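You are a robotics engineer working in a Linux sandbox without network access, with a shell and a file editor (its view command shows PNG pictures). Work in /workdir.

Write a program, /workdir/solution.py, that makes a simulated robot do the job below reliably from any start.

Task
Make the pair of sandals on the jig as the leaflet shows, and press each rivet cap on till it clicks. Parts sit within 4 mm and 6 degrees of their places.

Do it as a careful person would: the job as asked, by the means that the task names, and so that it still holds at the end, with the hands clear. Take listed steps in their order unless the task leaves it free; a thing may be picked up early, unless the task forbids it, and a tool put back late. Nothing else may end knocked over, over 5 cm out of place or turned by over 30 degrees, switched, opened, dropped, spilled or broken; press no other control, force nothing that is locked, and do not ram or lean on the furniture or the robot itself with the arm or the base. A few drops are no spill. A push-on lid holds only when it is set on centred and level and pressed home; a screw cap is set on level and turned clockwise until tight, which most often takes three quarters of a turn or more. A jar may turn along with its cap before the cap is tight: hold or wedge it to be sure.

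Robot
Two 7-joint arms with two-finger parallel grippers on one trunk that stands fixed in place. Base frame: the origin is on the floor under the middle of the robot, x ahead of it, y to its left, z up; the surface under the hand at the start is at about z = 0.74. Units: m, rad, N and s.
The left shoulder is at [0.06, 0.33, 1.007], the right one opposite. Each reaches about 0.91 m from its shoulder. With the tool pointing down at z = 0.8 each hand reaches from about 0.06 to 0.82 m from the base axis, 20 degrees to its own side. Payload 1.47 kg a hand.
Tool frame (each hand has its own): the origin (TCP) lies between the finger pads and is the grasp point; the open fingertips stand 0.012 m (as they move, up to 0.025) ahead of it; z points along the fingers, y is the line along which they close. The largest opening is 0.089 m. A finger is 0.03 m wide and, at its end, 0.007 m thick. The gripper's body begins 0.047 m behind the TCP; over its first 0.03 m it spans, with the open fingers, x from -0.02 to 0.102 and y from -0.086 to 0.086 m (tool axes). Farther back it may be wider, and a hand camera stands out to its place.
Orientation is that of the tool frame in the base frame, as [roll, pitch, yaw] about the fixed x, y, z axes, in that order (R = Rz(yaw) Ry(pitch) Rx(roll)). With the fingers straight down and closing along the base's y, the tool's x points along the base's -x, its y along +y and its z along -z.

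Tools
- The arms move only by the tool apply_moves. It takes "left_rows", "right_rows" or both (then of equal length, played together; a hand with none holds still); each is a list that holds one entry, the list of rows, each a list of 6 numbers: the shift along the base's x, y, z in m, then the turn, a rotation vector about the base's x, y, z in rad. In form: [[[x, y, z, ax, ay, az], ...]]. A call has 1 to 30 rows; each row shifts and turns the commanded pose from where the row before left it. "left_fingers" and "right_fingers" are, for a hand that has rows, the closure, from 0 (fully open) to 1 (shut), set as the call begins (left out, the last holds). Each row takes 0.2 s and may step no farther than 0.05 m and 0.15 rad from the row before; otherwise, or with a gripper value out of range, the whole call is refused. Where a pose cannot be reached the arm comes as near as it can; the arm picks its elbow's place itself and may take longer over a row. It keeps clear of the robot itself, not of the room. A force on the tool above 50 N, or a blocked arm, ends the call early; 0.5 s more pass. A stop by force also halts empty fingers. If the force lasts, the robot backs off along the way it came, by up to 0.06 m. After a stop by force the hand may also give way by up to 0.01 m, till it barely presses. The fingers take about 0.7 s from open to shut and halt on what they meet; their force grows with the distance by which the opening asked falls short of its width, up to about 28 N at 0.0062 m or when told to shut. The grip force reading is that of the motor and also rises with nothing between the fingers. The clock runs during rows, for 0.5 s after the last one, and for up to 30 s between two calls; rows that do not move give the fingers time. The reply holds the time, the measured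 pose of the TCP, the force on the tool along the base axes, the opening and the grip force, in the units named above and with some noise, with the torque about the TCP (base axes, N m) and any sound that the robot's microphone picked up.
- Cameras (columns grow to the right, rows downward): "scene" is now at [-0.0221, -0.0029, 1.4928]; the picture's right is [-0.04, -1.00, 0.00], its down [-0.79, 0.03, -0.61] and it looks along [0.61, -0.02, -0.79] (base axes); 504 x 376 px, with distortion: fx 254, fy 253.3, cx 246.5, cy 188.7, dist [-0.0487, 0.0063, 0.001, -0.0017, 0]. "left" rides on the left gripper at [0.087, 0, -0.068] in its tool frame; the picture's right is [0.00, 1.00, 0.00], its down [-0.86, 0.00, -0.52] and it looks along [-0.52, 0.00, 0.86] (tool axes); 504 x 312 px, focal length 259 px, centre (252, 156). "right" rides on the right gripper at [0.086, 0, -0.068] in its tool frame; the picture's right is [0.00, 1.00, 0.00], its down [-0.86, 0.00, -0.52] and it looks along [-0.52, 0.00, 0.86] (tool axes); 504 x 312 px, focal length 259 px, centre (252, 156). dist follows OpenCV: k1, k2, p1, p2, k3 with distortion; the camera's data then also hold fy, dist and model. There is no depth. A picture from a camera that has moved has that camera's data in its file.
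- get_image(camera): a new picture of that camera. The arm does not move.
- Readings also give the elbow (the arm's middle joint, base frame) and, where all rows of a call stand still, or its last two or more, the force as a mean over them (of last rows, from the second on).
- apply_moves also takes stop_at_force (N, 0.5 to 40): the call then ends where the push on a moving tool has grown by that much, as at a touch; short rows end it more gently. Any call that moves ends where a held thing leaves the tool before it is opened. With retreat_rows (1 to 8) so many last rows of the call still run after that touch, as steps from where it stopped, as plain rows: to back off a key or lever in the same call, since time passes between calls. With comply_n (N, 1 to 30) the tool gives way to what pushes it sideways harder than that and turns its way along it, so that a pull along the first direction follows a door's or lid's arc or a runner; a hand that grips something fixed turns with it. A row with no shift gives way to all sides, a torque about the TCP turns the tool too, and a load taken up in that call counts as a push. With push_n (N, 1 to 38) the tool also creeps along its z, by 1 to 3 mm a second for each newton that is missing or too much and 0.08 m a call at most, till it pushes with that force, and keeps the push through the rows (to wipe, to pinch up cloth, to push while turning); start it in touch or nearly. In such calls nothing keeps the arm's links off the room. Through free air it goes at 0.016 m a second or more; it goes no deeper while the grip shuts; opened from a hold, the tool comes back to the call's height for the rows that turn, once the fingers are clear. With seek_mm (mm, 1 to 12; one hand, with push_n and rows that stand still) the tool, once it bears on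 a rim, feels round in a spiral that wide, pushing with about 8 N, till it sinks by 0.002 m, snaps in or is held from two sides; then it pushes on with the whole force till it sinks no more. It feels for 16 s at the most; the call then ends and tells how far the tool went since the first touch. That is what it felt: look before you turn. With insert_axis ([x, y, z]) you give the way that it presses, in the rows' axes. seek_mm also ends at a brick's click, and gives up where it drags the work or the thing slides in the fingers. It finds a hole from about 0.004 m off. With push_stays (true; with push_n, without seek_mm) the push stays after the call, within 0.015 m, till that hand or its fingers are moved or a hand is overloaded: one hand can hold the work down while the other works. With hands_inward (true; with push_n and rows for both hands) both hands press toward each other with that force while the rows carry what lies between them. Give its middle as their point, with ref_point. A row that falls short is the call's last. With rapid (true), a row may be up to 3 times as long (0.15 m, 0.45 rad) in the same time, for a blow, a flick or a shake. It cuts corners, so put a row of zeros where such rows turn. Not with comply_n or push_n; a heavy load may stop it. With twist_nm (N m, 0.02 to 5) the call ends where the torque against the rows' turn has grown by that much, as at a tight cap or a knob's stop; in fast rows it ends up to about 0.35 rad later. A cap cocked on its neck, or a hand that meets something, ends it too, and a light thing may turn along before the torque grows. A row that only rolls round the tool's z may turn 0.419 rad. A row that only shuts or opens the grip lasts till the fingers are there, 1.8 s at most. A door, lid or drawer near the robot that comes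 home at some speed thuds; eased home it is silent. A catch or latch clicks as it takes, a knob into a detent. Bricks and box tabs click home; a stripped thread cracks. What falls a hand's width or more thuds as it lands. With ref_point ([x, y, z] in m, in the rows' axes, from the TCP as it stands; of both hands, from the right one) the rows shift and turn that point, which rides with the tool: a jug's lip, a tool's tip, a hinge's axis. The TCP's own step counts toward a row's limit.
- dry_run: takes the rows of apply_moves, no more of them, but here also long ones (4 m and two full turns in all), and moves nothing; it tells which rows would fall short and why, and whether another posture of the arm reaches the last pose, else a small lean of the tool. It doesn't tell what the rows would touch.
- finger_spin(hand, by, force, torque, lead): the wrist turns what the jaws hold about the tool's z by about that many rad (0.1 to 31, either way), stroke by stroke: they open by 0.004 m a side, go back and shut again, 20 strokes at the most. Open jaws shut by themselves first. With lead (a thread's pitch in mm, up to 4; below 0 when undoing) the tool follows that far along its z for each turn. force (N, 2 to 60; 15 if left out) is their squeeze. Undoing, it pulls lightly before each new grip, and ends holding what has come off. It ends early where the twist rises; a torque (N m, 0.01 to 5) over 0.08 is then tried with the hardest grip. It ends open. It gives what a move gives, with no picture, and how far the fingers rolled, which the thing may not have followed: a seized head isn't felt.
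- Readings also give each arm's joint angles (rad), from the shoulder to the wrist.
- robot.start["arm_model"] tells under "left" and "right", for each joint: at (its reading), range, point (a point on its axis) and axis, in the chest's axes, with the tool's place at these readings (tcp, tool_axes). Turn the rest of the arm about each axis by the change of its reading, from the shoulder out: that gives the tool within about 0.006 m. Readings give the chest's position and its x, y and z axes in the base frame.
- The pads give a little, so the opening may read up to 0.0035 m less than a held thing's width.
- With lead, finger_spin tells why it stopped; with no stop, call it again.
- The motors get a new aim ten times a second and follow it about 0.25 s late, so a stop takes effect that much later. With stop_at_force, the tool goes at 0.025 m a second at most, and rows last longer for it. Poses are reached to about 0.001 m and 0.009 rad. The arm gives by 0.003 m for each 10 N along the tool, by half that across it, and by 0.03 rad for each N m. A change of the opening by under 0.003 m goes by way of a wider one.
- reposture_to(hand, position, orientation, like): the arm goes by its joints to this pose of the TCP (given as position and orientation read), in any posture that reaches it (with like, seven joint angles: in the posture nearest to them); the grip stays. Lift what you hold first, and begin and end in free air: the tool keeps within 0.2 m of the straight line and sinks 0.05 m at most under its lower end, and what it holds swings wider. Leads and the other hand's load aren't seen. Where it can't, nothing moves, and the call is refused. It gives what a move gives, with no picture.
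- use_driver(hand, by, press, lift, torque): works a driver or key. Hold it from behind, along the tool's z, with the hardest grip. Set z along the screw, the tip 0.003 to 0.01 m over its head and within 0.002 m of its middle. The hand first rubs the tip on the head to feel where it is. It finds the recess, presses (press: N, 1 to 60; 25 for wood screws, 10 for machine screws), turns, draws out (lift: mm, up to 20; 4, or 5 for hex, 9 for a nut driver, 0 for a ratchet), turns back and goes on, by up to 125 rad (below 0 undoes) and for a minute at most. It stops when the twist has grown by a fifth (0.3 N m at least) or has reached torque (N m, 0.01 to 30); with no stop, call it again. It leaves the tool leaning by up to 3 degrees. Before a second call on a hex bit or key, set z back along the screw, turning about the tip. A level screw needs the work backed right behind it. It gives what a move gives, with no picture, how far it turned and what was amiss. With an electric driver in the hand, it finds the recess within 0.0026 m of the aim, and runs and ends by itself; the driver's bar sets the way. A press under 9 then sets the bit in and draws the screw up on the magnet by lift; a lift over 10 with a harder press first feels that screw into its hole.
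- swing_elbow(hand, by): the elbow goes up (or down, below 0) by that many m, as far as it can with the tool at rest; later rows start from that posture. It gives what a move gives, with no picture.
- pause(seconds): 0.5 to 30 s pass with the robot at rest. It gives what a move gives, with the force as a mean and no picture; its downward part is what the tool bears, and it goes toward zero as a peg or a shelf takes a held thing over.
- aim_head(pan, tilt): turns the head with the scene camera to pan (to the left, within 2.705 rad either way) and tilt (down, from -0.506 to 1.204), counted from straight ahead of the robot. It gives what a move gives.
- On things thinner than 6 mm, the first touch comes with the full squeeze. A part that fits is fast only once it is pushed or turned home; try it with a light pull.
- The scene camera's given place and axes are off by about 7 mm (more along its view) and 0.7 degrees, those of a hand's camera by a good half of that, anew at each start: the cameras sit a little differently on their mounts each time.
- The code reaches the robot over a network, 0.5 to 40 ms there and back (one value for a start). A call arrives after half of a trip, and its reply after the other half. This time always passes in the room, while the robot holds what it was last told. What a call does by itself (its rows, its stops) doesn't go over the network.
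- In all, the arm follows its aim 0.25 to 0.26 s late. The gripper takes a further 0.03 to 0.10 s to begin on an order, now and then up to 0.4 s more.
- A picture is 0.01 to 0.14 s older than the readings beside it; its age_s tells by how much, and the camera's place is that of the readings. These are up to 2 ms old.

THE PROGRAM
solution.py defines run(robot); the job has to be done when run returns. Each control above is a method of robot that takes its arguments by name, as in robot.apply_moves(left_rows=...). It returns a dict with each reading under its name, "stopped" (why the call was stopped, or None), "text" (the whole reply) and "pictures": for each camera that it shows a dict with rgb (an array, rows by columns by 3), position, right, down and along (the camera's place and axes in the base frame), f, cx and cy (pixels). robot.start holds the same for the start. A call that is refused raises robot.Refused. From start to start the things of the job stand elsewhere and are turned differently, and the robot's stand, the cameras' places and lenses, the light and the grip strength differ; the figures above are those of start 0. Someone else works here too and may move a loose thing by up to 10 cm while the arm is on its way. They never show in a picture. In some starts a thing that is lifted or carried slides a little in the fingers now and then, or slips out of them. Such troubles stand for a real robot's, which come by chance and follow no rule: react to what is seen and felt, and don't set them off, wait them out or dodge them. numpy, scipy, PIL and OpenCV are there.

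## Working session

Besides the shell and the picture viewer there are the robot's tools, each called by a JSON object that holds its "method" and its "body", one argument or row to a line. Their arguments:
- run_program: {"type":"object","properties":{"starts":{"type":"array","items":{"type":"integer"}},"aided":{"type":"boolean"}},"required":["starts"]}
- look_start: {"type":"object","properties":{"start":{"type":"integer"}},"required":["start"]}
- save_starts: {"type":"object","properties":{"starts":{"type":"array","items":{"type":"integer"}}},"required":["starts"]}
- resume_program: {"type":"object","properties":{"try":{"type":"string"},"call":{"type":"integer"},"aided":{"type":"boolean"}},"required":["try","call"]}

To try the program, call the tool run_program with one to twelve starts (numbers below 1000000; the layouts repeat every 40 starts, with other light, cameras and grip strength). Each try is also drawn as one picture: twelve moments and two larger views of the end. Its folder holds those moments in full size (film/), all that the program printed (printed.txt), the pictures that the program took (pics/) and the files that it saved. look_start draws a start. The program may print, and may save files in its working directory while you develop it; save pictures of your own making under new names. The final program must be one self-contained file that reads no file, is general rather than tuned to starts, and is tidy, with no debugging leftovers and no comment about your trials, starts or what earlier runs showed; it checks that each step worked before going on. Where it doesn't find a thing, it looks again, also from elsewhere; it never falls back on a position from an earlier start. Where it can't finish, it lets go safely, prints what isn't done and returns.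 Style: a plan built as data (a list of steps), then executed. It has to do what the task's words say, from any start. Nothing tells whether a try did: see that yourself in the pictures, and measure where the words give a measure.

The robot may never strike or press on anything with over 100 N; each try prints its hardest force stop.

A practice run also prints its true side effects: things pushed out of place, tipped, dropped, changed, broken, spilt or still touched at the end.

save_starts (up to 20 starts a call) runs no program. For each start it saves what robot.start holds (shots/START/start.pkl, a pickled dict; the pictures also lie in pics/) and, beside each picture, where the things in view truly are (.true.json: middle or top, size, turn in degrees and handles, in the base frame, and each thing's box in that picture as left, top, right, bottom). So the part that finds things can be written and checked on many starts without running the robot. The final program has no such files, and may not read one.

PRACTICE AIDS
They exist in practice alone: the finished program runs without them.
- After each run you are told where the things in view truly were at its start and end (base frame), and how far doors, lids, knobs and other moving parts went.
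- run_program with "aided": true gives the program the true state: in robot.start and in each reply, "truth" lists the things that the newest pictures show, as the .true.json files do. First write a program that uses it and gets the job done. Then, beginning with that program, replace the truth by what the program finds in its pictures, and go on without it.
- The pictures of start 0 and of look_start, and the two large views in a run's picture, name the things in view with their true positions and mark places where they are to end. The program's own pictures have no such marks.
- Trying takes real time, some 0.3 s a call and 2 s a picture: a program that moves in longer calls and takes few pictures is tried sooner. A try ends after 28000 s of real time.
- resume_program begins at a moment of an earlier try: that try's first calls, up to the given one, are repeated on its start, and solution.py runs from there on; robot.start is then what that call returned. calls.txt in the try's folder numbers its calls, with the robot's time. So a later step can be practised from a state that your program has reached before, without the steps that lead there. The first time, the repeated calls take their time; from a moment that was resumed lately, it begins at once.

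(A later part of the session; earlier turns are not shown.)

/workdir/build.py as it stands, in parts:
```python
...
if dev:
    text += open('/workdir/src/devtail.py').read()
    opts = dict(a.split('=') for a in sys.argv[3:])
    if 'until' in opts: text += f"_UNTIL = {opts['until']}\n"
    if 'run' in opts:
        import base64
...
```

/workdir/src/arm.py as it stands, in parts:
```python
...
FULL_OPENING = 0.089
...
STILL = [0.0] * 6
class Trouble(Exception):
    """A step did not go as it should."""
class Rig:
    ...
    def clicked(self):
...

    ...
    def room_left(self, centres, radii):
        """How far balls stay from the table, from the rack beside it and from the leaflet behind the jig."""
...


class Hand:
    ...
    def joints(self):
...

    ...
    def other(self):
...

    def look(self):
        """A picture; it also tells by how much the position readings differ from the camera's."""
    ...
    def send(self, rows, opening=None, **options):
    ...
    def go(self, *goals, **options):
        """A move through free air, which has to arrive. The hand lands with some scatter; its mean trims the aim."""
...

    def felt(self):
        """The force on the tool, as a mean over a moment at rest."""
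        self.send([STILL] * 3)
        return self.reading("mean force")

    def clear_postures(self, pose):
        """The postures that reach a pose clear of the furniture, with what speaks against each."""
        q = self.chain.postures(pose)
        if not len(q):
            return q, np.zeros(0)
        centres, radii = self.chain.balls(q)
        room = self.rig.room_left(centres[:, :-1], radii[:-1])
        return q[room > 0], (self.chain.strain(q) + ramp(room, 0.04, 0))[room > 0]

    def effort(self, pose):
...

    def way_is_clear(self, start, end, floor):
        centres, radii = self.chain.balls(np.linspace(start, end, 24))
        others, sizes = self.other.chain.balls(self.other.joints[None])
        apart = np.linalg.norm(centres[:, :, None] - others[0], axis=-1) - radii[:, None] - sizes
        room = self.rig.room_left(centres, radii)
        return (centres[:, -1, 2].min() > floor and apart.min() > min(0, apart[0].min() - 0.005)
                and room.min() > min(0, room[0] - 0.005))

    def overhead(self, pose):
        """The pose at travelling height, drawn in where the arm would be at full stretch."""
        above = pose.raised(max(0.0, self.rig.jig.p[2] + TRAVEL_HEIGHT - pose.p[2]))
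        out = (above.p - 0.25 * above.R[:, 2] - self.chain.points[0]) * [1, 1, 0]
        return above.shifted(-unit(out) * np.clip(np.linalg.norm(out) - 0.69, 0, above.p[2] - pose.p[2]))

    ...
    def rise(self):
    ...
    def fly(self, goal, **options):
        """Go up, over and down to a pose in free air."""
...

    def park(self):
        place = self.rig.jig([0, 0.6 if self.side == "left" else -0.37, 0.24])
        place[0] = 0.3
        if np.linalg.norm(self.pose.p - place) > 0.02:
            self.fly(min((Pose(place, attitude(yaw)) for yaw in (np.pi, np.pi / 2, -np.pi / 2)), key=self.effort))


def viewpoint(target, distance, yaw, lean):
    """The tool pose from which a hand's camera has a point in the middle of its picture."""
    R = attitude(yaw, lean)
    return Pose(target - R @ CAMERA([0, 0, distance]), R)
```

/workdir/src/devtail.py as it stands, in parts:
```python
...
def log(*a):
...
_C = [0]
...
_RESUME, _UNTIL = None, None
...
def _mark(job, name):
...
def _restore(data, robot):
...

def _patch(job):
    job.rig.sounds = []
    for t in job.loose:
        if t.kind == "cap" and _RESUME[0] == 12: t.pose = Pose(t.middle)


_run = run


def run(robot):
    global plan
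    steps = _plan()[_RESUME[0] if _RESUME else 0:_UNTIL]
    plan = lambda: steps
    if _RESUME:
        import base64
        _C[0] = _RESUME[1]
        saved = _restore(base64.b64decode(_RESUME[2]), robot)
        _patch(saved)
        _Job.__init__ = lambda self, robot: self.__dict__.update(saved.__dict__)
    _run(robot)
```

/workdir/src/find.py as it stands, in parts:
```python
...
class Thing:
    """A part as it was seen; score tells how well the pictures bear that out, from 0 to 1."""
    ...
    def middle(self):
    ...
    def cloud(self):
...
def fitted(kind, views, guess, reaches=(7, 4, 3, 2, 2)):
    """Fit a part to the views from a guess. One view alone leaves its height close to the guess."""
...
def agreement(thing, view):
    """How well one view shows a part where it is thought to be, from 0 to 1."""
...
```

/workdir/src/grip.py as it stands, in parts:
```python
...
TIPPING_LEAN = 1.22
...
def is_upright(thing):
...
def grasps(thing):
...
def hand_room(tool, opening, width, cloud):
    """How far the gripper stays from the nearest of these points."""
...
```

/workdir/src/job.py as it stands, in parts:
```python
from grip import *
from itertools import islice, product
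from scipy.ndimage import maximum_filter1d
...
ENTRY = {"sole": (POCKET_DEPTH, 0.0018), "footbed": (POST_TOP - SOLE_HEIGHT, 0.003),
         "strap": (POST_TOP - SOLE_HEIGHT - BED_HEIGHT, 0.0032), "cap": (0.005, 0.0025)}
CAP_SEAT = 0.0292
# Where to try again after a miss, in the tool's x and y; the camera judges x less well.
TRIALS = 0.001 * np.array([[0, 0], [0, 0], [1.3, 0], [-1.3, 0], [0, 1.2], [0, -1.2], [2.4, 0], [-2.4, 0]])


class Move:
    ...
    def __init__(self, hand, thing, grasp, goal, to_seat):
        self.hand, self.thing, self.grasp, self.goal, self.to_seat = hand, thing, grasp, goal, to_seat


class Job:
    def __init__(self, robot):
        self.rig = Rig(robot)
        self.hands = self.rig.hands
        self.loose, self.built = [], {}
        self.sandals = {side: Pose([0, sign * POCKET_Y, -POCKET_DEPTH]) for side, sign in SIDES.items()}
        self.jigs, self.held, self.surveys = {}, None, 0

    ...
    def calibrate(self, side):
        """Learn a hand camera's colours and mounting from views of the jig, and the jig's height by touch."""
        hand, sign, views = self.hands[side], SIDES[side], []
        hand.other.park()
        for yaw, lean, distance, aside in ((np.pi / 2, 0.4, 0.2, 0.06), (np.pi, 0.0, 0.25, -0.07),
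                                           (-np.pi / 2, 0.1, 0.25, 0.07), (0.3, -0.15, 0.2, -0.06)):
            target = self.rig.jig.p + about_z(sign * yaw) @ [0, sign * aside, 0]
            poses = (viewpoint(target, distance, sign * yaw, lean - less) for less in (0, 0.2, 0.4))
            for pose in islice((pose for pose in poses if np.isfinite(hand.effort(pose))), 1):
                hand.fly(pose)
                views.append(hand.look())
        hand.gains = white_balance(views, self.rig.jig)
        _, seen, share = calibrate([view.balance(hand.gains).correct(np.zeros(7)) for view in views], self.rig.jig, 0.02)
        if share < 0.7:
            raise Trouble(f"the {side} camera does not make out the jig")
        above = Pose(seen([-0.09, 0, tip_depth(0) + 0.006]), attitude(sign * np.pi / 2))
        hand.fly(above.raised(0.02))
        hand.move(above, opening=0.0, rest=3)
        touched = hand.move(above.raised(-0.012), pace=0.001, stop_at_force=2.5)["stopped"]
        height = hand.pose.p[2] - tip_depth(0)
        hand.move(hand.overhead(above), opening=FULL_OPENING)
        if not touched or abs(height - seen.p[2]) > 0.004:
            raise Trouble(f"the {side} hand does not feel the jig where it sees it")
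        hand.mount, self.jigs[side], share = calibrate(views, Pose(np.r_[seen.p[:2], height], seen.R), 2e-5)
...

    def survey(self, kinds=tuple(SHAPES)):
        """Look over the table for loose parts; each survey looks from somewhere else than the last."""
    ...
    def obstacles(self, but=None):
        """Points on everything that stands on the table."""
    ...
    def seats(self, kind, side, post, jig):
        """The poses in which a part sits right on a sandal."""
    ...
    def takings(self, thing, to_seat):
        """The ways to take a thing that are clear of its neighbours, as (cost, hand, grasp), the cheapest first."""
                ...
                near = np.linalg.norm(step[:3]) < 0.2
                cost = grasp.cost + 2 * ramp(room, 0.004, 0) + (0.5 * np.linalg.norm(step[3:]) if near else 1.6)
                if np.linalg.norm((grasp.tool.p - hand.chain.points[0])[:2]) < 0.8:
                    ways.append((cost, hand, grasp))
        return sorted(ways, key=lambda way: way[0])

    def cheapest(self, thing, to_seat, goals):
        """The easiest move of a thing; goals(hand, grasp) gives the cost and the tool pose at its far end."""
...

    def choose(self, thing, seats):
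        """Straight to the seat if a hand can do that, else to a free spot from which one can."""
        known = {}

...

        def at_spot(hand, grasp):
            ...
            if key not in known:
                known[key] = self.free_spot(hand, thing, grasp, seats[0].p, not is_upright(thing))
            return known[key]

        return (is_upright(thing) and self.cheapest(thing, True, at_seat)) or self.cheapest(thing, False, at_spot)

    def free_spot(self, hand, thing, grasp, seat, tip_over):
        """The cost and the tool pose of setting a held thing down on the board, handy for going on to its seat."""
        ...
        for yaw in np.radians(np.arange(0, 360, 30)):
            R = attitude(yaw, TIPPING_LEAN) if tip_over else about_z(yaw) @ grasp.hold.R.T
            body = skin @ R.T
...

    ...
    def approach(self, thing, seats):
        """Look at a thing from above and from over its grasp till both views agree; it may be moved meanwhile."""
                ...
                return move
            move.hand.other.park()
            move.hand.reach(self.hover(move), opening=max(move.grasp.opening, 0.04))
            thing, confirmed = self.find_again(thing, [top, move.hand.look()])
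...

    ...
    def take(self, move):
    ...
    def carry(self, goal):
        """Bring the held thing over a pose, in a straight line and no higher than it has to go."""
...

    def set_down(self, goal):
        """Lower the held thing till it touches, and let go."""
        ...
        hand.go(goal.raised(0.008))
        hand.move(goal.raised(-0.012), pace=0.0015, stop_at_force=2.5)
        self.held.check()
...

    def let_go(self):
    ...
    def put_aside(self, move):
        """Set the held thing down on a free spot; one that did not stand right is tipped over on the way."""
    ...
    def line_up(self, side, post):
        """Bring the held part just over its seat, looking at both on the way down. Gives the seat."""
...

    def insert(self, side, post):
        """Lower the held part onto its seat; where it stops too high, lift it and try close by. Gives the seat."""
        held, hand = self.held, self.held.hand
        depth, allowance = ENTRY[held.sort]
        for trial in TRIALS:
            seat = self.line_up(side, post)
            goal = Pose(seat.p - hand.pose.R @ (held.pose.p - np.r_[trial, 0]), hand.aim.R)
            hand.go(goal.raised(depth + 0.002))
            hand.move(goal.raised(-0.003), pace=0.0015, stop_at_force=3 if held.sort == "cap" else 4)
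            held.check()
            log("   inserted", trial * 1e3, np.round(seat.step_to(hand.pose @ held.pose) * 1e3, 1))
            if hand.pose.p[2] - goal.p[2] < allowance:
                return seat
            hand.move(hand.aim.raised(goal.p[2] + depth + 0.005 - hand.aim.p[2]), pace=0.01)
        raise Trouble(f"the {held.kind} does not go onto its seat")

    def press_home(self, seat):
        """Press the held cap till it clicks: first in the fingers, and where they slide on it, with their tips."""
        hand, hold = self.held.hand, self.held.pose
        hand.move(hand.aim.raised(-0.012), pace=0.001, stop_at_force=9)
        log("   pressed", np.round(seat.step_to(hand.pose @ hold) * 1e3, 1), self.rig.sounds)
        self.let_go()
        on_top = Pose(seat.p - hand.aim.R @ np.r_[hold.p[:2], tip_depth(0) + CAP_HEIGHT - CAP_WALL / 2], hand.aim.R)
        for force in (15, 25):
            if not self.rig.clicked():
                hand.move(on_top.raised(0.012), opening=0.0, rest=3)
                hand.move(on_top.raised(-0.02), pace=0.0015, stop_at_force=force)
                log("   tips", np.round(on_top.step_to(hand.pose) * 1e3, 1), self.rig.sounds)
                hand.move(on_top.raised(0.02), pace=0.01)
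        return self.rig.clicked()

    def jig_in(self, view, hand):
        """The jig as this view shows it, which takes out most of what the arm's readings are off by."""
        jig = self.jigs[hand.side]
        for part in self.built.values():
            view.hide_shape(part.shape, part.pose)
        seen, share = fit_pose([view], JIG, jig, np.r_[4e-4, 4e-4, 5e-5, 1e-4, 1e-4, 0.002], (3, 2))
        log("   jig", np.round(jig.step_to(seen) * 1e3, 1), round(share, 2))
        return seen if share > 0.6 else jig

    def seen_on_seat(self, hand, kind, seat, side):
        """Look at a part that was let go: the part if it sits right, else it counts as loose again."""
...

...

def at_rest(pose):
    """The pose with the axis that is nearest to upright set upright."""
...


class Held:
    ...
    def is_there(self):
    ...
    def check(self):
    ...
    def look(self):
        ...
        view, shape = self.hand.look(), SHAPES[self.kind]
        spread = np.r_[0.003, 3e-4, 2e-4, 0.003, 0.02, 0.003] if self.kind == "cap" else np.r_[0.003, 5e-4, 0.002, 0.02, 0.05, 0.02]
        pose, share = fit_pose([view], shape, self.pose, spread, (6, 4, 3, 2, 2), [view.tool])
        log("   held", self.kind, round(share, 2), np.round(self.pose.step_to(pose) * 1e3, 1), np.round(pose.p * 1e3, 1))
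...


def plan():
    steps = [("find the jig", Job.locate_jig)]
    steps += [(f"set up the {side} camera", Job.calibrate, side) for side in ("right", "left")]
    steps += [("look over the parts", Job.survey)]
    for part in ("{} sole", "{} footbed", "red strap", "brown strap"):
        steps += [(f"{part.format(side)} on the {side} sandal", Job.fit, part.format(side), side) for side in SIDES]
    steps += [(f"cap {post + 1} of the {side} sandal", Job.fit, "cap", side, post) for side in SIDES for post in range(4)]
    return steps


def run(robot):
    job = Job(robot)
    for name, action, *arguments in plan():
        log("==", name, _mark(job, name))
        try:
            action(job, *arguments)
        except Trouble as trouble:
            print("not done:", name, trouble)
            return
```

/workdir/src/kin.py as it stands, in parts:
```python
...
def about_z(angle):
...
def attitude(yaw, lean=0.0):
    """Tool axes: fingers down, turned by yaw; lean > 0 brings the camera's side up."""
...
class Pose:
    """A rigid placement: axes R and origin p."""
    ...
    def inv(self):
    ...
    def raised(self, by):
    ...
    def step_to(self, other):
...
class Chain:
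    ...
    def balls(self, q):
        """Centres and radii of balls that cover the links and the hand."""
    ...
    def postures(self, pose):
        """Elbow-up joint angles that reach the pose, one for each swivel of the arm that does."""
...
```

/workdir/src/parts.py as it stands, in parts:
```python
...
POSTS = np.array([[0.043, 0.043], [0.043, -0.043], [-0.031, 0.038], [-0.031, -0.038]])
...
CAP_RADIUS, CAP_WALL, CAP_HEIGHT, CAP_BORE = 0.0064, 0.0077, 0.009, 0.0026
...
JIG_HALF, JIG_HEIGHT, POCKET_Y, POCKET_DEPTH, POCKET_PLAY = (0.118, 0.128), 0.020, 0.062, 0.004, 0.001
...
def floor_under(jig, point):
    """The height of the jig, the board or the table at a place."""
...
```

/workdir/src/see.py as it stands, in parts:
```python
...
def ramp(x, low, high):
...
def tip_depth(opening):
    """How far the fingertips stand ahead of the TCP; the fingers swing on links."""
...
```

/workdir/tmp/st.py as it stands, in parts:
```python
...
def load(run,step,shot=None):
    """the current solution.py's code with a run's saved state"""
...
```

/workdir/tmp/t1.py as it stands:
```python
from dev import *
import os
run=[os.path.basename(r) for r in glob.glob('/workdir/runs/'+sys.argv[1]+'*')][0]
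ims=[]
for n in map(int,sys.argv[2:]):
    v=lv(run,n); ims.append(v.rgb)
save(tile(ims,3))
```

View /workdir/tmp/a.png

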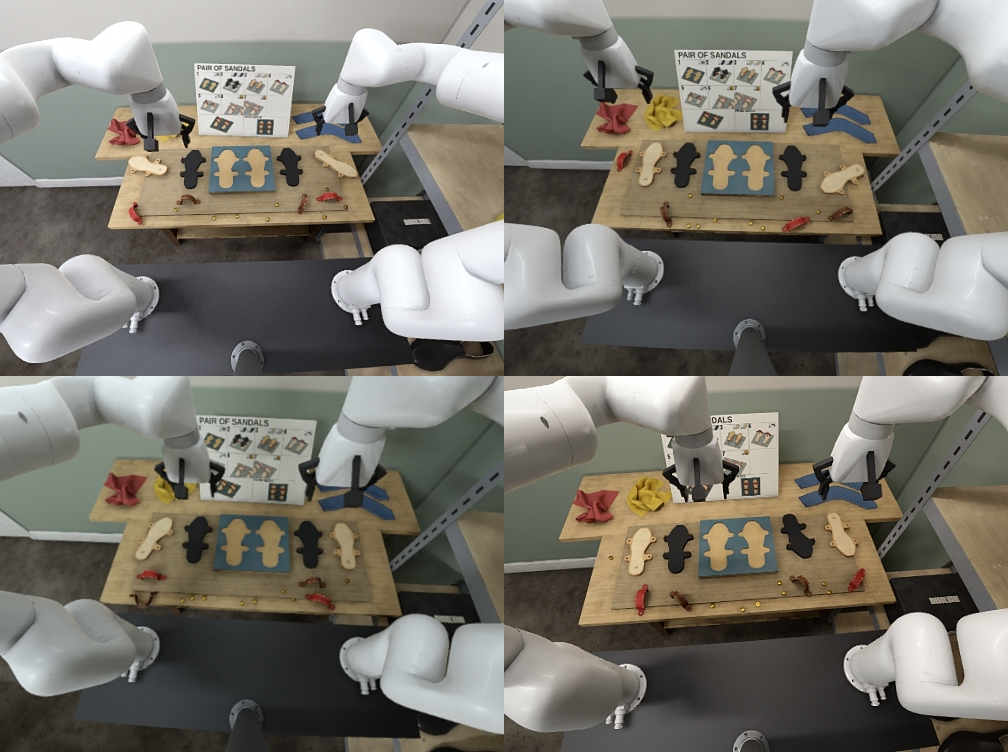

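```bash
cd /workdir && cp -r src src_ctx3 && python3 - <<'E'
import re
def sub(path, old, new):
    s = open(path).read()
    assert s.count(old) == 1, (path, old[:60], s.count(old))
    open(path, 'w').write(s.replace(old, new))
def between(path, start, end, new):
    s = open(path).read()
    i = s.index(start); j = s.index(end, i) if end else len(s)
    open(path, 'w').write(s[:i] + new + s[j:])

A = 'src/arm.py'
between(A, '    def felt(self):', '    def clear_postures', '')
between(A, '    def way_is_clear', '    def overhead', '''    def apart(self, own, others):
        """For each of this arm's postures, how far it stays from the other arm in any of its postures."""
        (centres, radii), (balls, sizes) = self.chain.balls(own), self.other.chain.balls(others)
        gaps = np.linalg.norm(centres[:, :, None, None] - balls, axis=-1) - radii[:, None, None] - sizes
        return gaps.min((1, 2, 3))

    def way_is_clear(self, start, end, floor):
        way = np.linspace(start, end, 24)
        centres, radii = self.chain.balls(way)
        room, apart = self.rig.room_left(centres, radii), self.apart(way, self.other.joints[None])
        return centres[:, -1, 2].min() > floor and all(gaps.min() > min(0, gaps[0] - 0.005) for gaps in (room, apart))

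''')
between(A, '    def park(self):', 'def viewpoint', '''    def park(self, *busy):
        """Wait at the hand's own side, where the other arm has room to reach these poses."""
        others = [q[np.argsort(cost)[:3]] for pose in busy for q, cost in [self.other.clear_postures(pose)]]
        others, places = np.concatenate([*others, self.other.joints[None]]), []
        for order, (x, height) in enumerate(((0.3, 0.24), (0.66, 0.3), (0.4, 0.6))):
            place = np.r_[x, self.rig.jig([0, 0.6 if self.side == "left" else -0.37, height])[1:]]
            if np.linalg.norm(self.pose.p - place) < 0.02:
                if self.apart(self.joints[None], others)[0] > 0.05:
                    return
                places.append((0.05 - self.apart(self.joints[None], others)[0], None))
                continue
            q, cost = self.clear_postures(Pose(place, attitude(np.pi)))
            if len(q):
                lack = max(0.08 - self.apart(q[[cost.argmin()]], others)[0], 0)
                places.append((lack + 0.001 * order, Pose(place, attitude(np.pi))))
        pose = min(places, key=lambda way: way[0])[1]
        if pose:
            self.fly(pose)


''')

J = 'src/job.py'
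sub(J, '"cap": (0.005, 0.0025)}', '"cap": (0.005, 0.0028)}')
sub(J, '''TRIALS = 0.001 * np.array([[0, 0], [0, 0], [1.3, 0], [-1.3, 0], [0, 1.2], [0, -1.2], [2.4, 0], [-2.4, 0]])
''', '''TRIALS = 0.001 * np.array([[0, 0], [0, 0], [-1.3, 0], [1.3, 0], [0, 1.2], [0, -1.2], [-2.4, 0], [2.4, 0]])
ATTEMPTS = 8
''')
sub(J, 'self.jigs, self.held, self.surveys = {}, None, 0', 'self.jigs, self.held, self.surveys, self.tried = {}, None, 0, []')
sub(J, '''                cost = grasp.cost + 2 * ramp(room, 0.004, 0) + (0.5 * np.linalg.norm(step[3:]) if near else 1.6)
''', '''                cost = grasp.cost + 2 * ramp(room, 0.004, 0) + (0.5 * np.linalg.norm(step[3:]) if near else 1.6)
                cost += 2 * ramp(-SIDES[hand.side] * grasp.tool.p[1], 0.1, 0.35)
                cost += 1.5 * sum(move.is_like(hand, grasp) for move in self.tried)
''')
sub(J, '''self.goal, self.to_seat = hand, thing, grasp, goal, to_seat
''', '''self.goal, self.to_seat = hand, thing, grasp, goal, to_seat

    def is_like(self, hand, grasp):
        step = self.grasp.tool.step_to(grasp.tool)
        return hand is self.hand and np.linalg.norm(step[:3]) < 0.02 and np.linalg.norm(step[3:]) < 0.5
''')
sub(J, '''    def choose(self, thing, seats):
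        """Straight to the seat if a hand can do that, else to a free spot from which one can."""''',
'''    def choose(self, thing, seats):
        """Straight to a seat if a hand can do that, else to a free spot from which one can."""''')
sub(J, '''self.free_spot(hand, thing, grasp, seats[0].p, not is_upright(thing))''', '''self.free_spot(hand, thing, grasp, seats[0].p if seats else thing.middle)''')
sub(J, '''        return (is_upright(thing) and self.cheapest(thing, True, at_seat)) or self.cheapest(thing, False, at_spot)''',
'''        direct = self.cheapest(thing, True, at_seat) if seats and is_upright(thing) else None
        return direct or self.cheapest(thing, False, at_spot)''')
sub(J, 'def free_spot(self, hand, thing, grasp, seat, tip_over):', 'def free_spot(self, hand, thing, grasp, seat):')
sub(J, 'R = attitude(yaw, TIPPING_LEAN) if tip_over else about_z(yaw) @ grasp.hold.R.T', 'R = about_z(yaw) @ grasp.hold.R.T if is_upright(thing) else attitude(yaw, TIPPING_LEAN)')
sub(J, '''        hand.other.park()
        hand.fly(pose, opening=FULL_OPENING)
        return hand.look()''', '''        hand.other.park(pose)
        hand.fly(pose, opening=FULL_OPENING)
        return hand.look()''')
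sub(J, '''            move.hand.other.park()
''', '''            move.hand.other.park(move.grasp.tool, move.goal)
''')
between(J, '    def insert(self', '    def jig_in', '''    def insert(self, side, post):
        """Lower the held part onto its seat. Where it stops too high, feel for the post or lift it and try close by."""
        held, hand = self.held, self.held.hand
        depth, allowance = ENTRY[held.sort]
        self.rig.sounds.clear()
        for trial in TRIALS:
            seat = self.line_up(side, post)
            goal = Pose(seat.p - hand.pose.R @ (held.pose.p - np.r_[trial, 0]), hand.aim.R)
            hand.go(goal.raised(depth + 0.002))
            hand.move(goal.raised(-0.003), pace=0.0015, stop_at_force=3 if held.sort == "cap" else 4)
            held.check()
            log("   inserted", trial * 1e3, np.round(seat.step_to(hand.pose @ held.pose) * 1e3, 1))
            if held.sort == "cap" and hand.pose.p[2] - goal.p[2] > allowance:
                hand.feel_for_hole(push=9, width=4)
                held.check()
                log("   sought", np.round(seat.step_to(hand.pose @ held.pose) * 1e3, 1), self.rig.sounds)
            if hand.pose.p[2] - goal.p[2] < allowance or self.rig.clicked():
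                return seat
            hand.move(hand.aim.raised(goal.p[2] + depth + 0.005 - hand.aim.p[2]), pace=0.01)
        raise Trouble(f"the {held.kind} does not go onto its seat")

    def press_home(self, seat):
        """Press the held cap till it clicks: first in the fingers, and where they slide on it, with their tips."""
        hand, hold = self.held.hand, self.held.pose
        if not self.rig.clicked():
            hand.move(hand.aim.raised(-0.012), pace=0.001, stop_at_force=12)
        log("   pressed", np.round(seat.step_to(hand.pose @ hold) * 1e3, 1), self.rig.sounds)
        self.let_go()
        on_top = Pose(seat.p - hand.aim.R @ np.r_[hold.p[:2], tip_depth(0) + CAP_HEIGHT - CAP_WALL / 2], hand.aim.R)
        for force in (15, 25):
            if not self.rig.clicked():
                hand.move(on_top.raised(0.012), opening=0.0, rest=3)
                hand.move(on_top.raised(-0.02), pace=0.0015, stop_at_force=force)
                log("   tips", np.round(on_top.step_to(hand.pose) * 1e3, 1), self.rig.sounds)
                hand.move(on_top.raised(0.02), pace=0.01)
        if not self.rig.clicked():
            self.loose.append(Thing("cap", seat))
            raise Trouble("the cap did not click")
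        return Thing("cap", seat)

''')
between(J, '    def seen_on_seat', 'def at_rest', '''    def release(self, seat, side):
        """Let go of the held part and look whether it sits right; if not, it counts as loose again."""
        hand, kind = self.held.hand, self.held.kind
        self.let_go()
        self.loose.append(Thing(kind, seat))
        hand.go(hand.aim.raised(0.02), opening=FULL_OPENING)
        view = hand.look()
        thing = fitted(kind, [view], seat, (4, 3, 2, 2))
        off = (thing.pose(thing.shape.corners) - seat(thing.shape.corners))[:, 2].max()
        log("   check", kind, round(thing.score, 2), np.round(seat.step_to(thing.pose) * 1e3, 1), "high %.1f" % (off * 1e3), round(agreement(thing, view), 2))
        if agreement(thing, view) < 0.5 or np.linalg.norm(thing.pose.p - seat.p) > 0.004 or (
                off > (0.0022 if thing.sort == "sole" else 0.005)):
            raise Trouble(f"the {kind} does not sit right")
        if thing.sort == "sole":
            found = self.jig_in(view, hand).inv() @ thing.pose
            self.sandals[side] = Pose(np.r_[found.p[:2], -POCKET_DEPTH], about_z(found.yaw))
            log("   sandal", np.round(found.p * 1e3, 1), round(found.yaw, 4))
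        self.loose.pop()
        return thing

    # ------------------------------------------------------------ the steps

    def next_up(self, kind, side):
        """The loose thing to take next: one of this kind, or where all are hemmed in, what stands in the way."""
        jig = self.rig.jig

        def rank(thing):
            failures = sum(np.linalg.norm(move.thing.middle - thing.middle) < 0.01 for move in self.tried)
            return floor_under(jig, thing.middle) < jig.p[2], failures, -SIDES[side] * thing.middle[1]

        things = sorted((thing for thing in self.loose if thing.kind == kind), key=rank)
        if not things:
            raise Trouble(f"no {kind} is to be seen")
        hemmed = cKDTree(things[0].cloud)
        neighbours = sorted((hemmed.query(other.cloud)[0].min(), index) for index, other in enumerate(self.loose))
        things += [self.loose[index] for gap, index in neighbours if gap < 0.04]
        return next((thing for thing in things if self.takings(thing, False)), things[0])

    def fit(self, kind, side, post=None):
        """One step of the leaflet: a part goes onto a sandal, if need be by way of a free spot."""
        on_hand = sum(thing.kind == kind for thing in [*self.loose, *self.built.values()])
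        if on_hand < sum(step[2:3] == (kind,) for step in plan()):
            self.survey((kind,))
        for _ in range(5):
            thing = self.next_up(kind, side)
            move = self.approach(thing, self.seats(kind, side, post, self.rig.jig) if thing.kind == kind else [])
            log("move", move.hand.side, thing.kind, "seat" if move.to_seat else "aside", np.round(move.goal.p, 3))
            self.tried.append(move)
            self.take(move)
            if move.to_seat:
                self.carry(move.goal)
                seat = self.insert(side, post)
                self.built[kind, side, post] = self.press_home(seat) if kind == "cap" else self.release(seat, side)
                return
            self.put_aside(move)
        raise Trouble(f"the {kind} cannot be taken so that it fits")

    def recover(self):
        """Put back what is still held, note where a dropped thing fell, and get both hands up."""
        held = self.held
        if held and held.is_there():
            with suppress(Trouble):
                self.carry(held.move.grasp.tool)
                self.set_down(held.move.grasp.tool)
        if self.held and held.is_there():
            with suppress(Trouble):
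                self.set_down(held.hand.aim, depth=0.2)
        if self.held:
            fallen = Thing(held.kind, at_rest(held.hand.pose @ held.pose))
            self.loose.append(Thing(held.kind, fallen.pose.raised(
                floor_under(self.rig.jig, fallen.middle) - fallen.cloud[:, 2].min())))
            self.held = None
        for hand in self.hands.values() if self.rig.jig else ():
            hand.rise()

    def withdraw(self):
        for hand in sorted(self.hands.values(), key=lambda hand: SIDES[hand.side] * hand.pose.p[1]):
            hand.park()


''')
sub(J, '''    def set_down(self, goal):''', '''    def set_down(self, goal, depth=0.012):''')
sub(J, 'hand.move(goal.raised(-0.012), pace=0.0015, stop_at_force=2.5)', 'hand.move(goal.raised(-depth), pace=0.0015, stop_at_force=2.5)')
sub(J, '''        spread = np.r_[0.003, 3e-4, 2e-4, 0.003, 0.02, 0.003] if self.kind == "cap" else np.r_[0.003, 5e-4, 0.002, 0.02, 0.05, 0.02]
''', '''        spread = np.array([7e-4, 3e-4, 0.0015, 0.003, 0.02, 0.003] if self.kind == "cap" else
                          [0.003, 5e-4, 0.002, 0.02, 0.05, 0.02])
''')
between(J, 'def plan():', None, '''def plan():
    """The steps in their order, each as its name, its action and that action's arguments."""
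    steps = [("find the jig", Job.locate_jig)]
    steps += [(f"set up the {side} camera", Job.calibrate, side) for side in ("right", "left")]
    steps += [("look over the parts", Job.survey)]
    for part in ("{} sole", "{} footbed", "red strap", "brown strap"):
        steps += [(f"{part.format(side)} on the {side} sandal", Job.fit, part.format(side), side) for side in SIDES]
    steps += [(f"cap {post + 1} of the {side} sandal", Job.fit, "cap", side, post)
              for side in SIDES for post in range(len(POSTS))]
    return steps + [("take the hands away", Job.withdraw)]


def carry_out(job, name, action, *arguments):
    """Try a step till it has worked, putting things in order after each setback. Tells whether it has."""
    job.tried.clear()
    log("==", name, _mark(job, name))
    for _ in range(ATTEMPTS):
        try:
            action(job, *arguments)
            return True
        except Trouble as trouble:
            print(f"{name}: {trouble}")
            log("TROUBLE", trouble)
        with suppress(Trouble):
            job.recover()
    return False


def run(robot):
    job = Job(robot)
    left_over = list(dropwhile(lambda step: carry_out(job, *step), plan()))
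    if left_over:
        with suppress(Trouble):
            job.withdraw()
    print("Not done: " + "; ".join(step[0] for step in left_over) if left_over else "Both sandals are made.")
''')
sub(J, 'from itertools import islice, product', 'from contextlib import suppress\nfrom itertools import dropwhile, islice, product')
sub(J, '''    def withdraw(self):
        for hand in sorted(self.hands.values(), key=lambda hand: SIDES[hand.side] * hand.pose.p[1]):
            hand.park()
''', '''    def withdraw(self):
        if self.rig.jig:
            for hand in sorted(self.hands.values(), key=lambda hand: SIDES[hand.side] * hand.pose.p[1]):
                hand.park()
''')
sub(A, '''    def clear_postures(self, pose):''', '''    def feel_for_hole(self, push, width):
        """Bear down and spiral outward, by up to width millimetres, till what is held sinks in."""
        self.send([STILL] * 3, push_n=push, seek_mm=width)
        self.aim, self.arrivals = self.pose, 0

    def clear_postures(self, pose):''')

D = 'src/devtail.py'
between(D, 'def _patch(job):', None, '''def _patch(job):
    job.__dict__.setdefault("tried", [])


def _tip(job):
    """dev: only set upright what lies near the front edge"""
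    front = lambda t: job.rig.jig.inv()(t.middle)[0] < -0.2
    done = []
    while True:
        todo = [t for t in job.loose if ((t.sort == "cap" and front(t)) or not is_upright(t)) and not any(np.linalg.norm(t.middle - p) < 0.012 for p in done)]
        if not todo: return
        thing = todo[0]
        for _ in range(4):
            move = job.approach(thing, job.seats(thing.kind, "left" if thing.middle[1] > 0 else "right", 0, job.rig.jig))
            log("move", move.hand.side, thing.kind, "seat" if move.to_seat else "aside", np.round(move.goal.p, 3))
            if move.to_seat:
                done.append(move.thing.middle)
                break
            job.tried.append(move)
            job.take(move)
            job.put_aside(move)
            thing = job.loose[-1]


_TIP = False


def run(robot):
    global _plan
    job = Job(robot)
    steps = plan()
    if _TIP:
        steps = steps[:4] + [("tip", _tip)]
        _plan = lambda: steps
    if _RESUME:
        import base64
        _C[0] = _RESUME[1]
        job = _restore(base64.b64decode(_RESUME[2]), robot)
        _patch(job)
    left_over = list(dropwhile(lambda step: carry_out(job, *step), steps[_RESUME[0] if _RESUME else 0:_UNTIL]))
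    if left_over:
        with suppress(Trouble):
            job.withdraw()
    log("END", [step[0] for step in left_over][:1], job.rig.readings["time"], f"cpu {time.process_time():.0f}")
    print("Not done: " + left_over[0][0] if left_over else "Both sandals are made.")
''')
sub('build.py', "    if 'run' in opts:", "    if 'tip' in opts: text += '_TIP = True\\n'\n    if 'run' in opts:")
E
python3 build.py grip,job dev tip=1
```

```text
1809 lines
```

{"method": "run_program", "body": {
  "starts": [2,1]
}}

```text
start 2: the program ran to its end; ended at 280 s after 172 calls; force stops 0; side effects: none; picture: runs/018_start2/film.png
truly, at the start (base frame, m): left-foot sandal sole middle [0.6, 0.26, 0.764], turned -90.0 degrees; left-foot cork footbed middle [0.578, 0.44, 0.754], turned -115.0 degrees; red toe strap middle [0.424, 0.392, 0.763], turned -94.0 degrees; brown instep strap middle [0.363, 0.171, 0.764], turned -89.0 degrees; right-foot sandal sole middle [0.6, -0.15, 0.764], turned -90.0 degrees; right-foot cork footbed middle [0.617, -0.346, 0.754], turned 110.0 degrees; red toe strap middle [0.418, -0.336, 0.763], turned -156.0 degrees; brown instep strap middle [0.44, -0.15, 0.772], turned -90.0 degrees; rivet cap middle [0.39, -0.095, 0.754], turned -118.0 degrees; rivet cap middle [0.42, 0.286, 0.754], turned -48.0 degrees; rivet cap middle [0.368, 0.077, 0.745], turned -82.0 degrees; rivet cap middle [0.454, 0.295, 0.754], turned 151.0 degrees; rivet cap middle [0.369, -0.221, 0.745], turned 148.0 degrees; rivet cap middle [0.378, 0.006, 0.745], turned 171.0 degrees; rivet cap middle [0.395, -0.034, 0.754], turned -176.0 degrees; rivet cap middle [0.507, -0.231, 0.754], turned -132.0 degrees
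truly, at the end (base frame, m): left-foot sandal sole middle [0.6, 0.26, 0.764], turned -90.0 degrees; left-foot cork footbed middle [0.578, 0.44, 0.754], turned -115.0 degrees; red toe strap middle [0.424, 0.392, 0.763], turned -94.0 degrees; brown instep strap middle [0.363, 0.171, 0.764], turned -89.0 degrees; right-foot sandal sole middle [0.6, -0.15, 0.764], turned -90.0 degrees; right-foot cork footbed middle [0.617, -0.346, 0.754], turned 110.0 degrees; red toe strap middle [0.418, -0.336, 0.763], turned -156.0 degrees; brown instep strap middle [0.44, -0.15, 0.772], turned -90.0 degrees; rivet cap middle [0.39, -0.095, 0.754], turned -118.0 degrees; rivet cap middle [0.368, 0.077, 0.745], turned -82.0 degrees; rivet cap middle [0.427, 0.017, 0.754], turned -112.0 degrees; rivet cap middle [0.378, 0.006, 0.745], turned 171.0 degrees; rivet cap middle [0.395, -0.034, 0.754], turned -176.0 degrees; sandal making board middle [0.555, 0.055, 0.744], turned -90.0 degrees; sandal jig middle [0.59, 0.055, 0.759], turned -90.0 degrees; yellow right-foot shoe last middle [0.19, -0.648, 1.074], turned 99.0 degrees
tip: reposture_to was refused: it found no way there; nothing moved
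Both sandals are made.

start 1: the program ran to its end; ended at 380 s after 229 calls; force stops 0; side effects: none; picture: runs/018_start1/film.png
truly, at the start (base frame, m): left-foot sandal sole middle [0.6, 0.16, 0.764], turned -90.0 degrees; left-foot cork footbed middle [0.588, 0.354, 0.754], turned 39.0 degrees; red toe strap middle [0.416, 0.382, 0.76], turned 139.0 degrees; brown instep strap middle [0.459, 0.26, 0.772], turned -88.0 degrees; right-foot sandal sole middle [0.6, -0.25, 0.764], turned -90.0 degrees; right-foot cork footbed middle [0.6, -0.382, 0.754], turned -90.0 degrees; red toe strap middle [0.391, -0.443, 0.753], turned 129.0 degrees; brown instep strap middle [0.388, -0.328, 0.769], turned 43.0 degrees; rivet cap middle [0.414, 0.132, 0.754], turned -103.0 degrees; rivet cap middle [0.362, 0.303, 0.745], turned 30.0 degrees; rivet cap middle [0.362, -0.05, 0.746], turned 89.0 degrees; rivet cap middle [0.361, 0.212, 0.745], turned 118.0 degrees; rivet cap middle [0.362, 0.168, 0.745], turned 13.0 degrees; rivet cap middle [0.408, -0.235, 0.754], turned 119.0 degrees; rivet cap middle [0.363, -0.099, 0.745], turned 172.0 degrees; rivet cap middle [0.366, -0.193, 0.745], turned 158.0 degrees
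truly, at the end (base frame, m): left-foot sandal sole middle [0.6, 0.16, 0.764], turned -90.0 degrees; left-foot cork footbed middle [0.588, 0.354, 0.754], turned 39.0 degrees; red toe strap middle [0.416, 0.382, 0.76], turned 139.0 degrees; brown instep strap middle [0.459, 0.26, 0.772], turned -88.0 degrees; right-foot sandal sole middle [0.6, -0.25, 0.764], turned -90.0 degrees; right-foot cork footbed middle [0.6, -0.382, 0.754], turned -90.0 degrees; red toe strap middle [0.43, -0.084, 0.763], turned -91.0 degrees; brown instep strap middle [0.388, -0.328, 0.769], turned 43.0 degrees; rivet cap middle [0.362, 0.303, 0.745], turned 30.0 degrees; rivet cap middle [0.429, -0.002, 0.754], turned 52.0 degrees; rivet cap middle [0.371, 0.278, 0.745], turned 117.0 degrees; rivet cap middle [0.408, -0.235, 0.754], turned 119.0 degrees; rivet cap middle [0.363, -0.099, 0.745], turned 172.0 degrees; sandal making board middle [0.555, -0.045, 0.744], turned -90.0 degrees; sandal jig middle [0.59, -0.045, 0.759], turned -90.0 degrees
tip: no hand can take the red strap where it lies
tip: no hand can take the red strap where it lies
Both sandals are made.
```

```bash
cd /workdir && W=190 ./L 018_start2 | cut -c1-190; W=190 ./L 018_start1 'bore'
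```

```text
== find the jig (step 0, call 0, cpu 1)
== set up the right camera (step 1, call 0, cpu 1)
calibrated right [ 0.9  2.1 -0.2 -0.4  6.5 -2.9 -0.9] [0.5902 0.0555 0.7696] 0.002 0.93
== set up the left camera (step 2, call 21, cpu 3)
calibrated left [-3.4 -0.2  0.9  5.4  3.3  9.4  0.2] [0.5905 0.0553 0.7689] -0.0018 0.94
== look over the parts (step 3, call 42, cpu 5)
survey [('left footbed', 0.99, [0.579, 0.441, 0.753], 0), ('right footbed', 0.96, [0.617, -0.345, 0.754], 7), ('left sole', 0.93, [0.601, 0.26, 0.763], 0), ('right sole', 0.89, [0.6, -0.15, 
== tip (step 4, call 62, cpu 24)
      bore [0.   0.01 1.  ] [array([], dtype=float64), array([-0.39])]
   seen cap 0.94 [0.3689 0.0776 0.7437] tilt 0  None
      bore [0. 0. 1.] [array([], dtype=float64), array([-0.38, -0.11])]
   seen cap 0.92 [0.369  0.0776 0.7437] tilt 0 confirmed [1.0, 1.0]
move left cap seat [0.634 0.168 0.818]
      bore [-0.  0.  1.] [array([], dtype=float64), array([-0.35])]
   seen cap 0.91 [0.3792 0.0057 0.7437] tilt 0  None
      bore [-0.01 -0.01  1.  ] [array([], dtype=float64), array([-0.34, -0.09])]
   seen cap 0.88 [0.3792 0.0059 0.7437] tilt 0 confirmed [1.0, 0.99]
move left cap seat [0.634 0.168 0.818]
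      bore [-0.01 -0.    1.  ] [array([], dtype=float64), array([0.21])]
   seen cap 0.93 [ 0.3704 -0.2207  0.745 ] tilt 179  None
      bore [-0.01  0.    1.  ] [array([], dtype=float64), array([0.21, 1.19])]
   seen cap 0.91 [ 0.3703 -0.2207  0.745 ] tilt 179 confirmed [1.0, 1.0]
move right cap aside [0.416 0.024 0.773]
   held cap 1.0 [-0.4 -0.  -0.3  0.   4.4 -0. ] [-9.8 -0.  21.2]
   REFUSED reposture_to reposture_to was refused: it found no way there; nothing moved
   REFUSED reposture_to reposture_to was refused: it found no way there; nothing moved
   REFUSED reposture_to reposture_to was refused: it found no way there; nothing moved
   REFUSED reposture_to reposture_to was refused: it found no way there; nothing moved
TROUBLE reposture_to was refused: it found no way there; nothing moved
      bore [0. 0. 1.] [array([], dtype=float64), array([-0.34])]
   seen cap 0.92 [0.3687 0.0773 0.7437] tilt 0  None
      bore [-0.  0.  1.] [array([], dtype=float64), array([-0.34, -0.1 ])]
   seen cap 0.89 [0.3689 0.0774 0.7437] tilt 0 confirmed [1.0, 1.0]
move left cap seat [0.634 0.168 0.818]
      bore [0. 0. 1.] [array([], dtype=float64), array([-0.33])]
   seen cap 0.9 [0.3794 0.0057 0.7437] tilt 0  None
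      bore [ 0. -0.  1.] [array([], dtype=float64), array([-0.31, -0.07])]
   seen cap 0.87 [0.3794 0.0061 0.7437] tilt 0 confirmed [0.99, 0.99]
move left cap seat [0.634 0.168 0.818]
      bore [-0.  0.  1.] [array([], dtype=float64), array([0.51])]
   seen cap 0.9 [ 0.3701 -0.2205  0.745 ] tilt 179  None
      bore [-0.  0.  1.] [array([], dtype=float64), array([0.54, 1.63])]
   seen cap 0.89 [ 0.3699 -0.2206  0.745 ] tilt 179 confirmed [1.0, 1.0]
move right cap aside [0.416 0.024 0.773]
   held cap 1.0 [-0.5 -0.1 -0.9  0.   4.1 -0. ] [-10.   -0.1  19.8]
   held cap 1.0 [-0.3 -0.   0.3  0.   5.5 -0. ] [-10.2  -0.1  20.1]
      bore [-0.89  0.46  0.01] [array([], dtype=float64), array([], dtype=float64)]
   seen cap 0.9 [0.4265 0.019  0.7553] tilt 89  None
      bore [-0.92  0.39  0.  ] [array([], dtype=float64), array([0.63])]
   seen cap 0.86 [0.427  0.0185 0.7553] tilt 90 confirmed [0.98, 0.94]
      bore [-0.9   0.44  0.01] [array([-0.04]), array([], dtype=float64)]
   seen cap 0.84 [0.4266 0.0186 0.7553] tilt 90 confirmed [0.99, 0.94]
move right cap aside [0.417 0.023 0.772]
   held cap 1.0 [-0.6 -0.1 -1.7  0.  -2.2 -0. ] [-10.5  -0.1  18.5]
   held cap 1.0 [-0.2 -0.   0.3 -0.  -2.9  0. ] [-10.7  -0.1  18.8]
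      bore [0.   0.01 1.  ] [array([], dtype=float64), array([-0.34])]
   seen cap 0.91 [0.4278 0.0164 0.7527] tilt 0  None
      bore [0.   0.01 1.  ] [array([], dtype=float64), array([-0.35, -0.01])]
   seen cap 0.91 [0.428  0.0162 0.7527] tilt 0 confirmed [0.98, 1.0]
move left cap seat [0.634 0.168 0.818]
END [] 280.1 cpu 64
== find the jig (step 0, call 0, cpu 1)
== set up the right camera (step 1, call 0, cpu 1)
calibrated right [ 2.1  0.6 -2.8  3.4 -2.3  0.4 -2.9] [ 0.5908 -0.0455  0.7694] 0.0021 0.97
== set up the left camera (step 2, call 21, cpu 3)
calibrated left [ 3.4  5.1  6.9  7.7 -1.5  4.5 -1.7] [ 0.5904 -0.0455  0.769 ] -0.0035 0.93
== look over the parts (step 3, call 42, cpu 6)
survey [('left footbed', 0.99, [0.589, 0.353, 0.755], 6), ('right footbed', 0.98, [0.601, -0.382, 0.755], 0), ('left sole', 0.95, [0.6, 0.159, 0.763], 0), ('right sole', 0.94, [0.601, -0.25,
== tip (step 4, call 62, cpu 23)
   seen red strap 0.87 [ 0.3922 -0.4434  0.7554] tilt 88  None
   seen red strap 0.89 [ 0.3924 -0.4433  0.7531] tilt 89 confirmed [0.98, 0.93]
TROUBLE no hand can take the red strap where it lies
   seen cap 0.77 [ 0.3614 -0.0509  0.7464] tilt 89  None
   seen cap 0.78 [ 0.3615 -0.0503  0.7464] tilt 89 confirmed [0.86, 0.98]
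move right cap aside [0.423 0.008 0.772]
   held cap 1.0 [ 0.  -0.  -0.8 -0.   2.3 -0. ] [-12.2  -0.   21. ]
   held cap 1.0 [-0.2  0.   0.1 -0.  -2.1 -0. ] [-12.4  -0.   21.1]
   seen cap 0.91 [ 0.4294 -0.0021  0.7529] tilt 0  None
   seen cap 0.87 [ 0.4292 -0.0016  0.7529] tilt 0 confirmed [0.99, 0.99]
move right cap seat [ 0.633 -0.057  0.818]
   seen cap 0.94 [ 0.3634 -0.0988  0.7439] tilt 0  None
   seen cap 0.89 [ 0.3635 -0.0988  0.7439] tilt 0 confirmed [1.0, 1.0]
move right cap seat [ 0.633 -0.057  0.818]
   seen cap 0.85 [0.3627 0.1664 0.7439] tilt 0  None
   seen cap 0.84 [0.3622 0.1666 0.7439] tilt 0 confirmed [0.96, 1.0]
move left cap seat [0.634 0.067 0.818]
   seen cap 0.87 [ 0.3665 -0.1939  0.7439] tilt 0  None
   seen cap 0.91 [ 0.3666 -0.1938  0.7439] tilt 0 confirmed [1.0, 1.0]
move right cap seat [ 0.633 -0.057  0.818]
   seen cap 0.83 [0.3621 0.2104 0.7439] tilt 0  None
   seen cap 0.89 [0.3719 0.2772 0.7439] tilt 0  None
   seen cap 0.87 [0.3716 0.2786 0.7439] tilt 0  None
   seen cap 0.9 [0.3717 0.2787 0.7439] tilt 0 confirmed [0.99, 1.0]
move left cap seat [0.634 0.067 0.818]
   seen cap 0.84 [0.3632 0.3017 0.7439] tilt 0  None
   seen cap 0.88 [0.3628 0.3015 0.7439] tilt 0 confirmed [1.0, 1.0]
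move left cap seat [0.634 0.067 0.818]
   seen red strap 0.88 [ 0.3921 -0.4432  0.7552] tilt 89  None
   seen red strap 0.87 [ 0.3923 -0.4432  0.7529] tilt 89 confirmed [0.98, 0.89]
TROUBLE no hand can take the red strap where it lies
   seen cap 0.87 [ 0.3633 -0.0999  0.7439] tilt 0  None
   seen cap 0.91 [ 0.3634 -0.0999  0.7439] tilt 0 confirmed [1.0, 1.0]
move right cap seat [ 0.633 -0.057  0.818]
   seen cap 0.83 [0.3624 0.1665 0.7439] tilt 0  None
   seen cap 0.89 [0.3624 0.1664 0.7439] tilt 0 confirmed [0.96, 1.0]
move left cap seat [0.634 0.067 0.818]
   seen cap 0.87 [ 0.3667 -0.1942  0.7439] tilt 0  None
   seen cap 0.9 [ 0.3669 -0.1941  0.7439] tilt 0 confirmed [0.99, 1.0]
move right cap seat [ 0.633 -0.057  0.818]
   seen cap 0.92 [0.3711 0.2784 0.7439] tilt 0  None
   seen cap 0.85 [0.3716 0.2781 0.7439] tilt 0 confirmed [0.95, 1.0]
move left cap seat [0.634 0.067 0.818]
   seen cap 0.82 [0.363  0.3017 0.7439] tilt 0  None
   seen cap 0.89 [0.3628 0.3015 0.7439] tilt 0 confirmed [0.99, 1.0]
move left cap seat [0.634 0.067 0.818]
   seen red strap 0.85 [ 0.3918 -0.4434  0.7535] tilt 88  None
   seen red strap 0.89 [ 0.3919 -0.4434  0.7537] tilt 89 confirmed [0.99, 0.92]
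move right red strap aside [ 0.417 -0.085  0.775]
   held red strap 0.97 [-0.7 -0.1  0.  -9.5 -4.2  5.4] [-18.9  -0.1  20. ]
   held red strap 0.98 [-0.   0.1  0.1 -4.2  3.1 -0.5] [-19.   -0.1  20.2]
   seen red strap 0.95 [ 0.4306 -0.0846  0.7639] tilt 0  None
   seen red strap 0.95 [ 0.4306 -0.0847  0.7641] tilt 0 confirmed [0.99, 0.96]
move right red strap seat [ 0.633 -0.108  0.828]
END [] 380.4 cpu 79
```

```bash
cd /workdir/tmp && python3 - <<'E'
from st import *
m,job=load('018_start1',4)
np.set_printoptions(precision=4,suppress=True,linewidth=170)
t=[t for t in job.loose if t.kind=='red strap' and t.pose.tilt>1][0]
print(t.middle,t.pose.R, job.rig.jig.p)
cloud=job.obstacles(t)
for dz in (-0.002,0,0.002):
  t2=m.Thing(t.kind,t.pose.raised(dz))
  for g in m.grasps(t2):
    print(g.tool.p,np.degrees(g.tool.yaw),g.opening,m.hand_room(g.tool,g.opening,g.width,cloud))
    for h in job.hands.values():
        q=h.chain.postures(g.tool)
        if len(q):
            c,r=h.chain.balls(q); print(h.side,len(q),job.rig.room_left(c[:,:-1],r[:-1]),h.effort(g.tool),h.effort(g.tool.raised(0.05)))
    t0=time.time(); print(job.free_spot(job.hands['right'],t2,g,job.rig.jig.p)[0],time.time()-t0)
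E
python3 t1.py 018_start1 14 15
```

```text
[ 0.3922 -0.4445  0.7526] [[-0.0146  0.6167 -0.7871]
 [ 0.003  -0.7871 -0.6168]
 [-0.9999 -0.0113  0.0097]] [ 0.5904 -0.0455  0.769 ]
[ 0.3846 -0.4507  0.7643] -142.1158810338017 0.079 -0.0028044242286500154
right 15 [0.0315 0.0315 0.0315 0.0315 0.0315 0.0315 0.0315 0.0315 0.0315 0.0315 0.0315 0.0315 0.0315 0.0315 0.0315] 0.2923545609249116 0.27362194080274377
3.870927444870189 0.7250261306762695
[ 0.3846 -0.4507  0.7663] -142.1158810338017 0.079 -0.0008882551410871464
right 15 [0.0315 0.0315 0.0315 0.0315 0.0315 0.0315 0.0315 0.0315 0.0315 0.0315 0.0315 0.0315 0.0315 0.0315 0.0315] 0.2914400167737624 0.2723455186630239
3.8709486866871803 0.9313828945159912
[ 0.3846 -0.4507  0.7683] -142.1158810338017 0.079 0.0010279139464757225
right 15 [0.0315 0.0315 0.0315 0.0315 0.0315 0.0315 0.0315 0.0315 0.0315 0.0315 0.0315 0.0315 0.0315 0.0315 0.0315] 0.29062962961405164 0.27101375807926265
3.8709865557330776 0.9777426719665527
```

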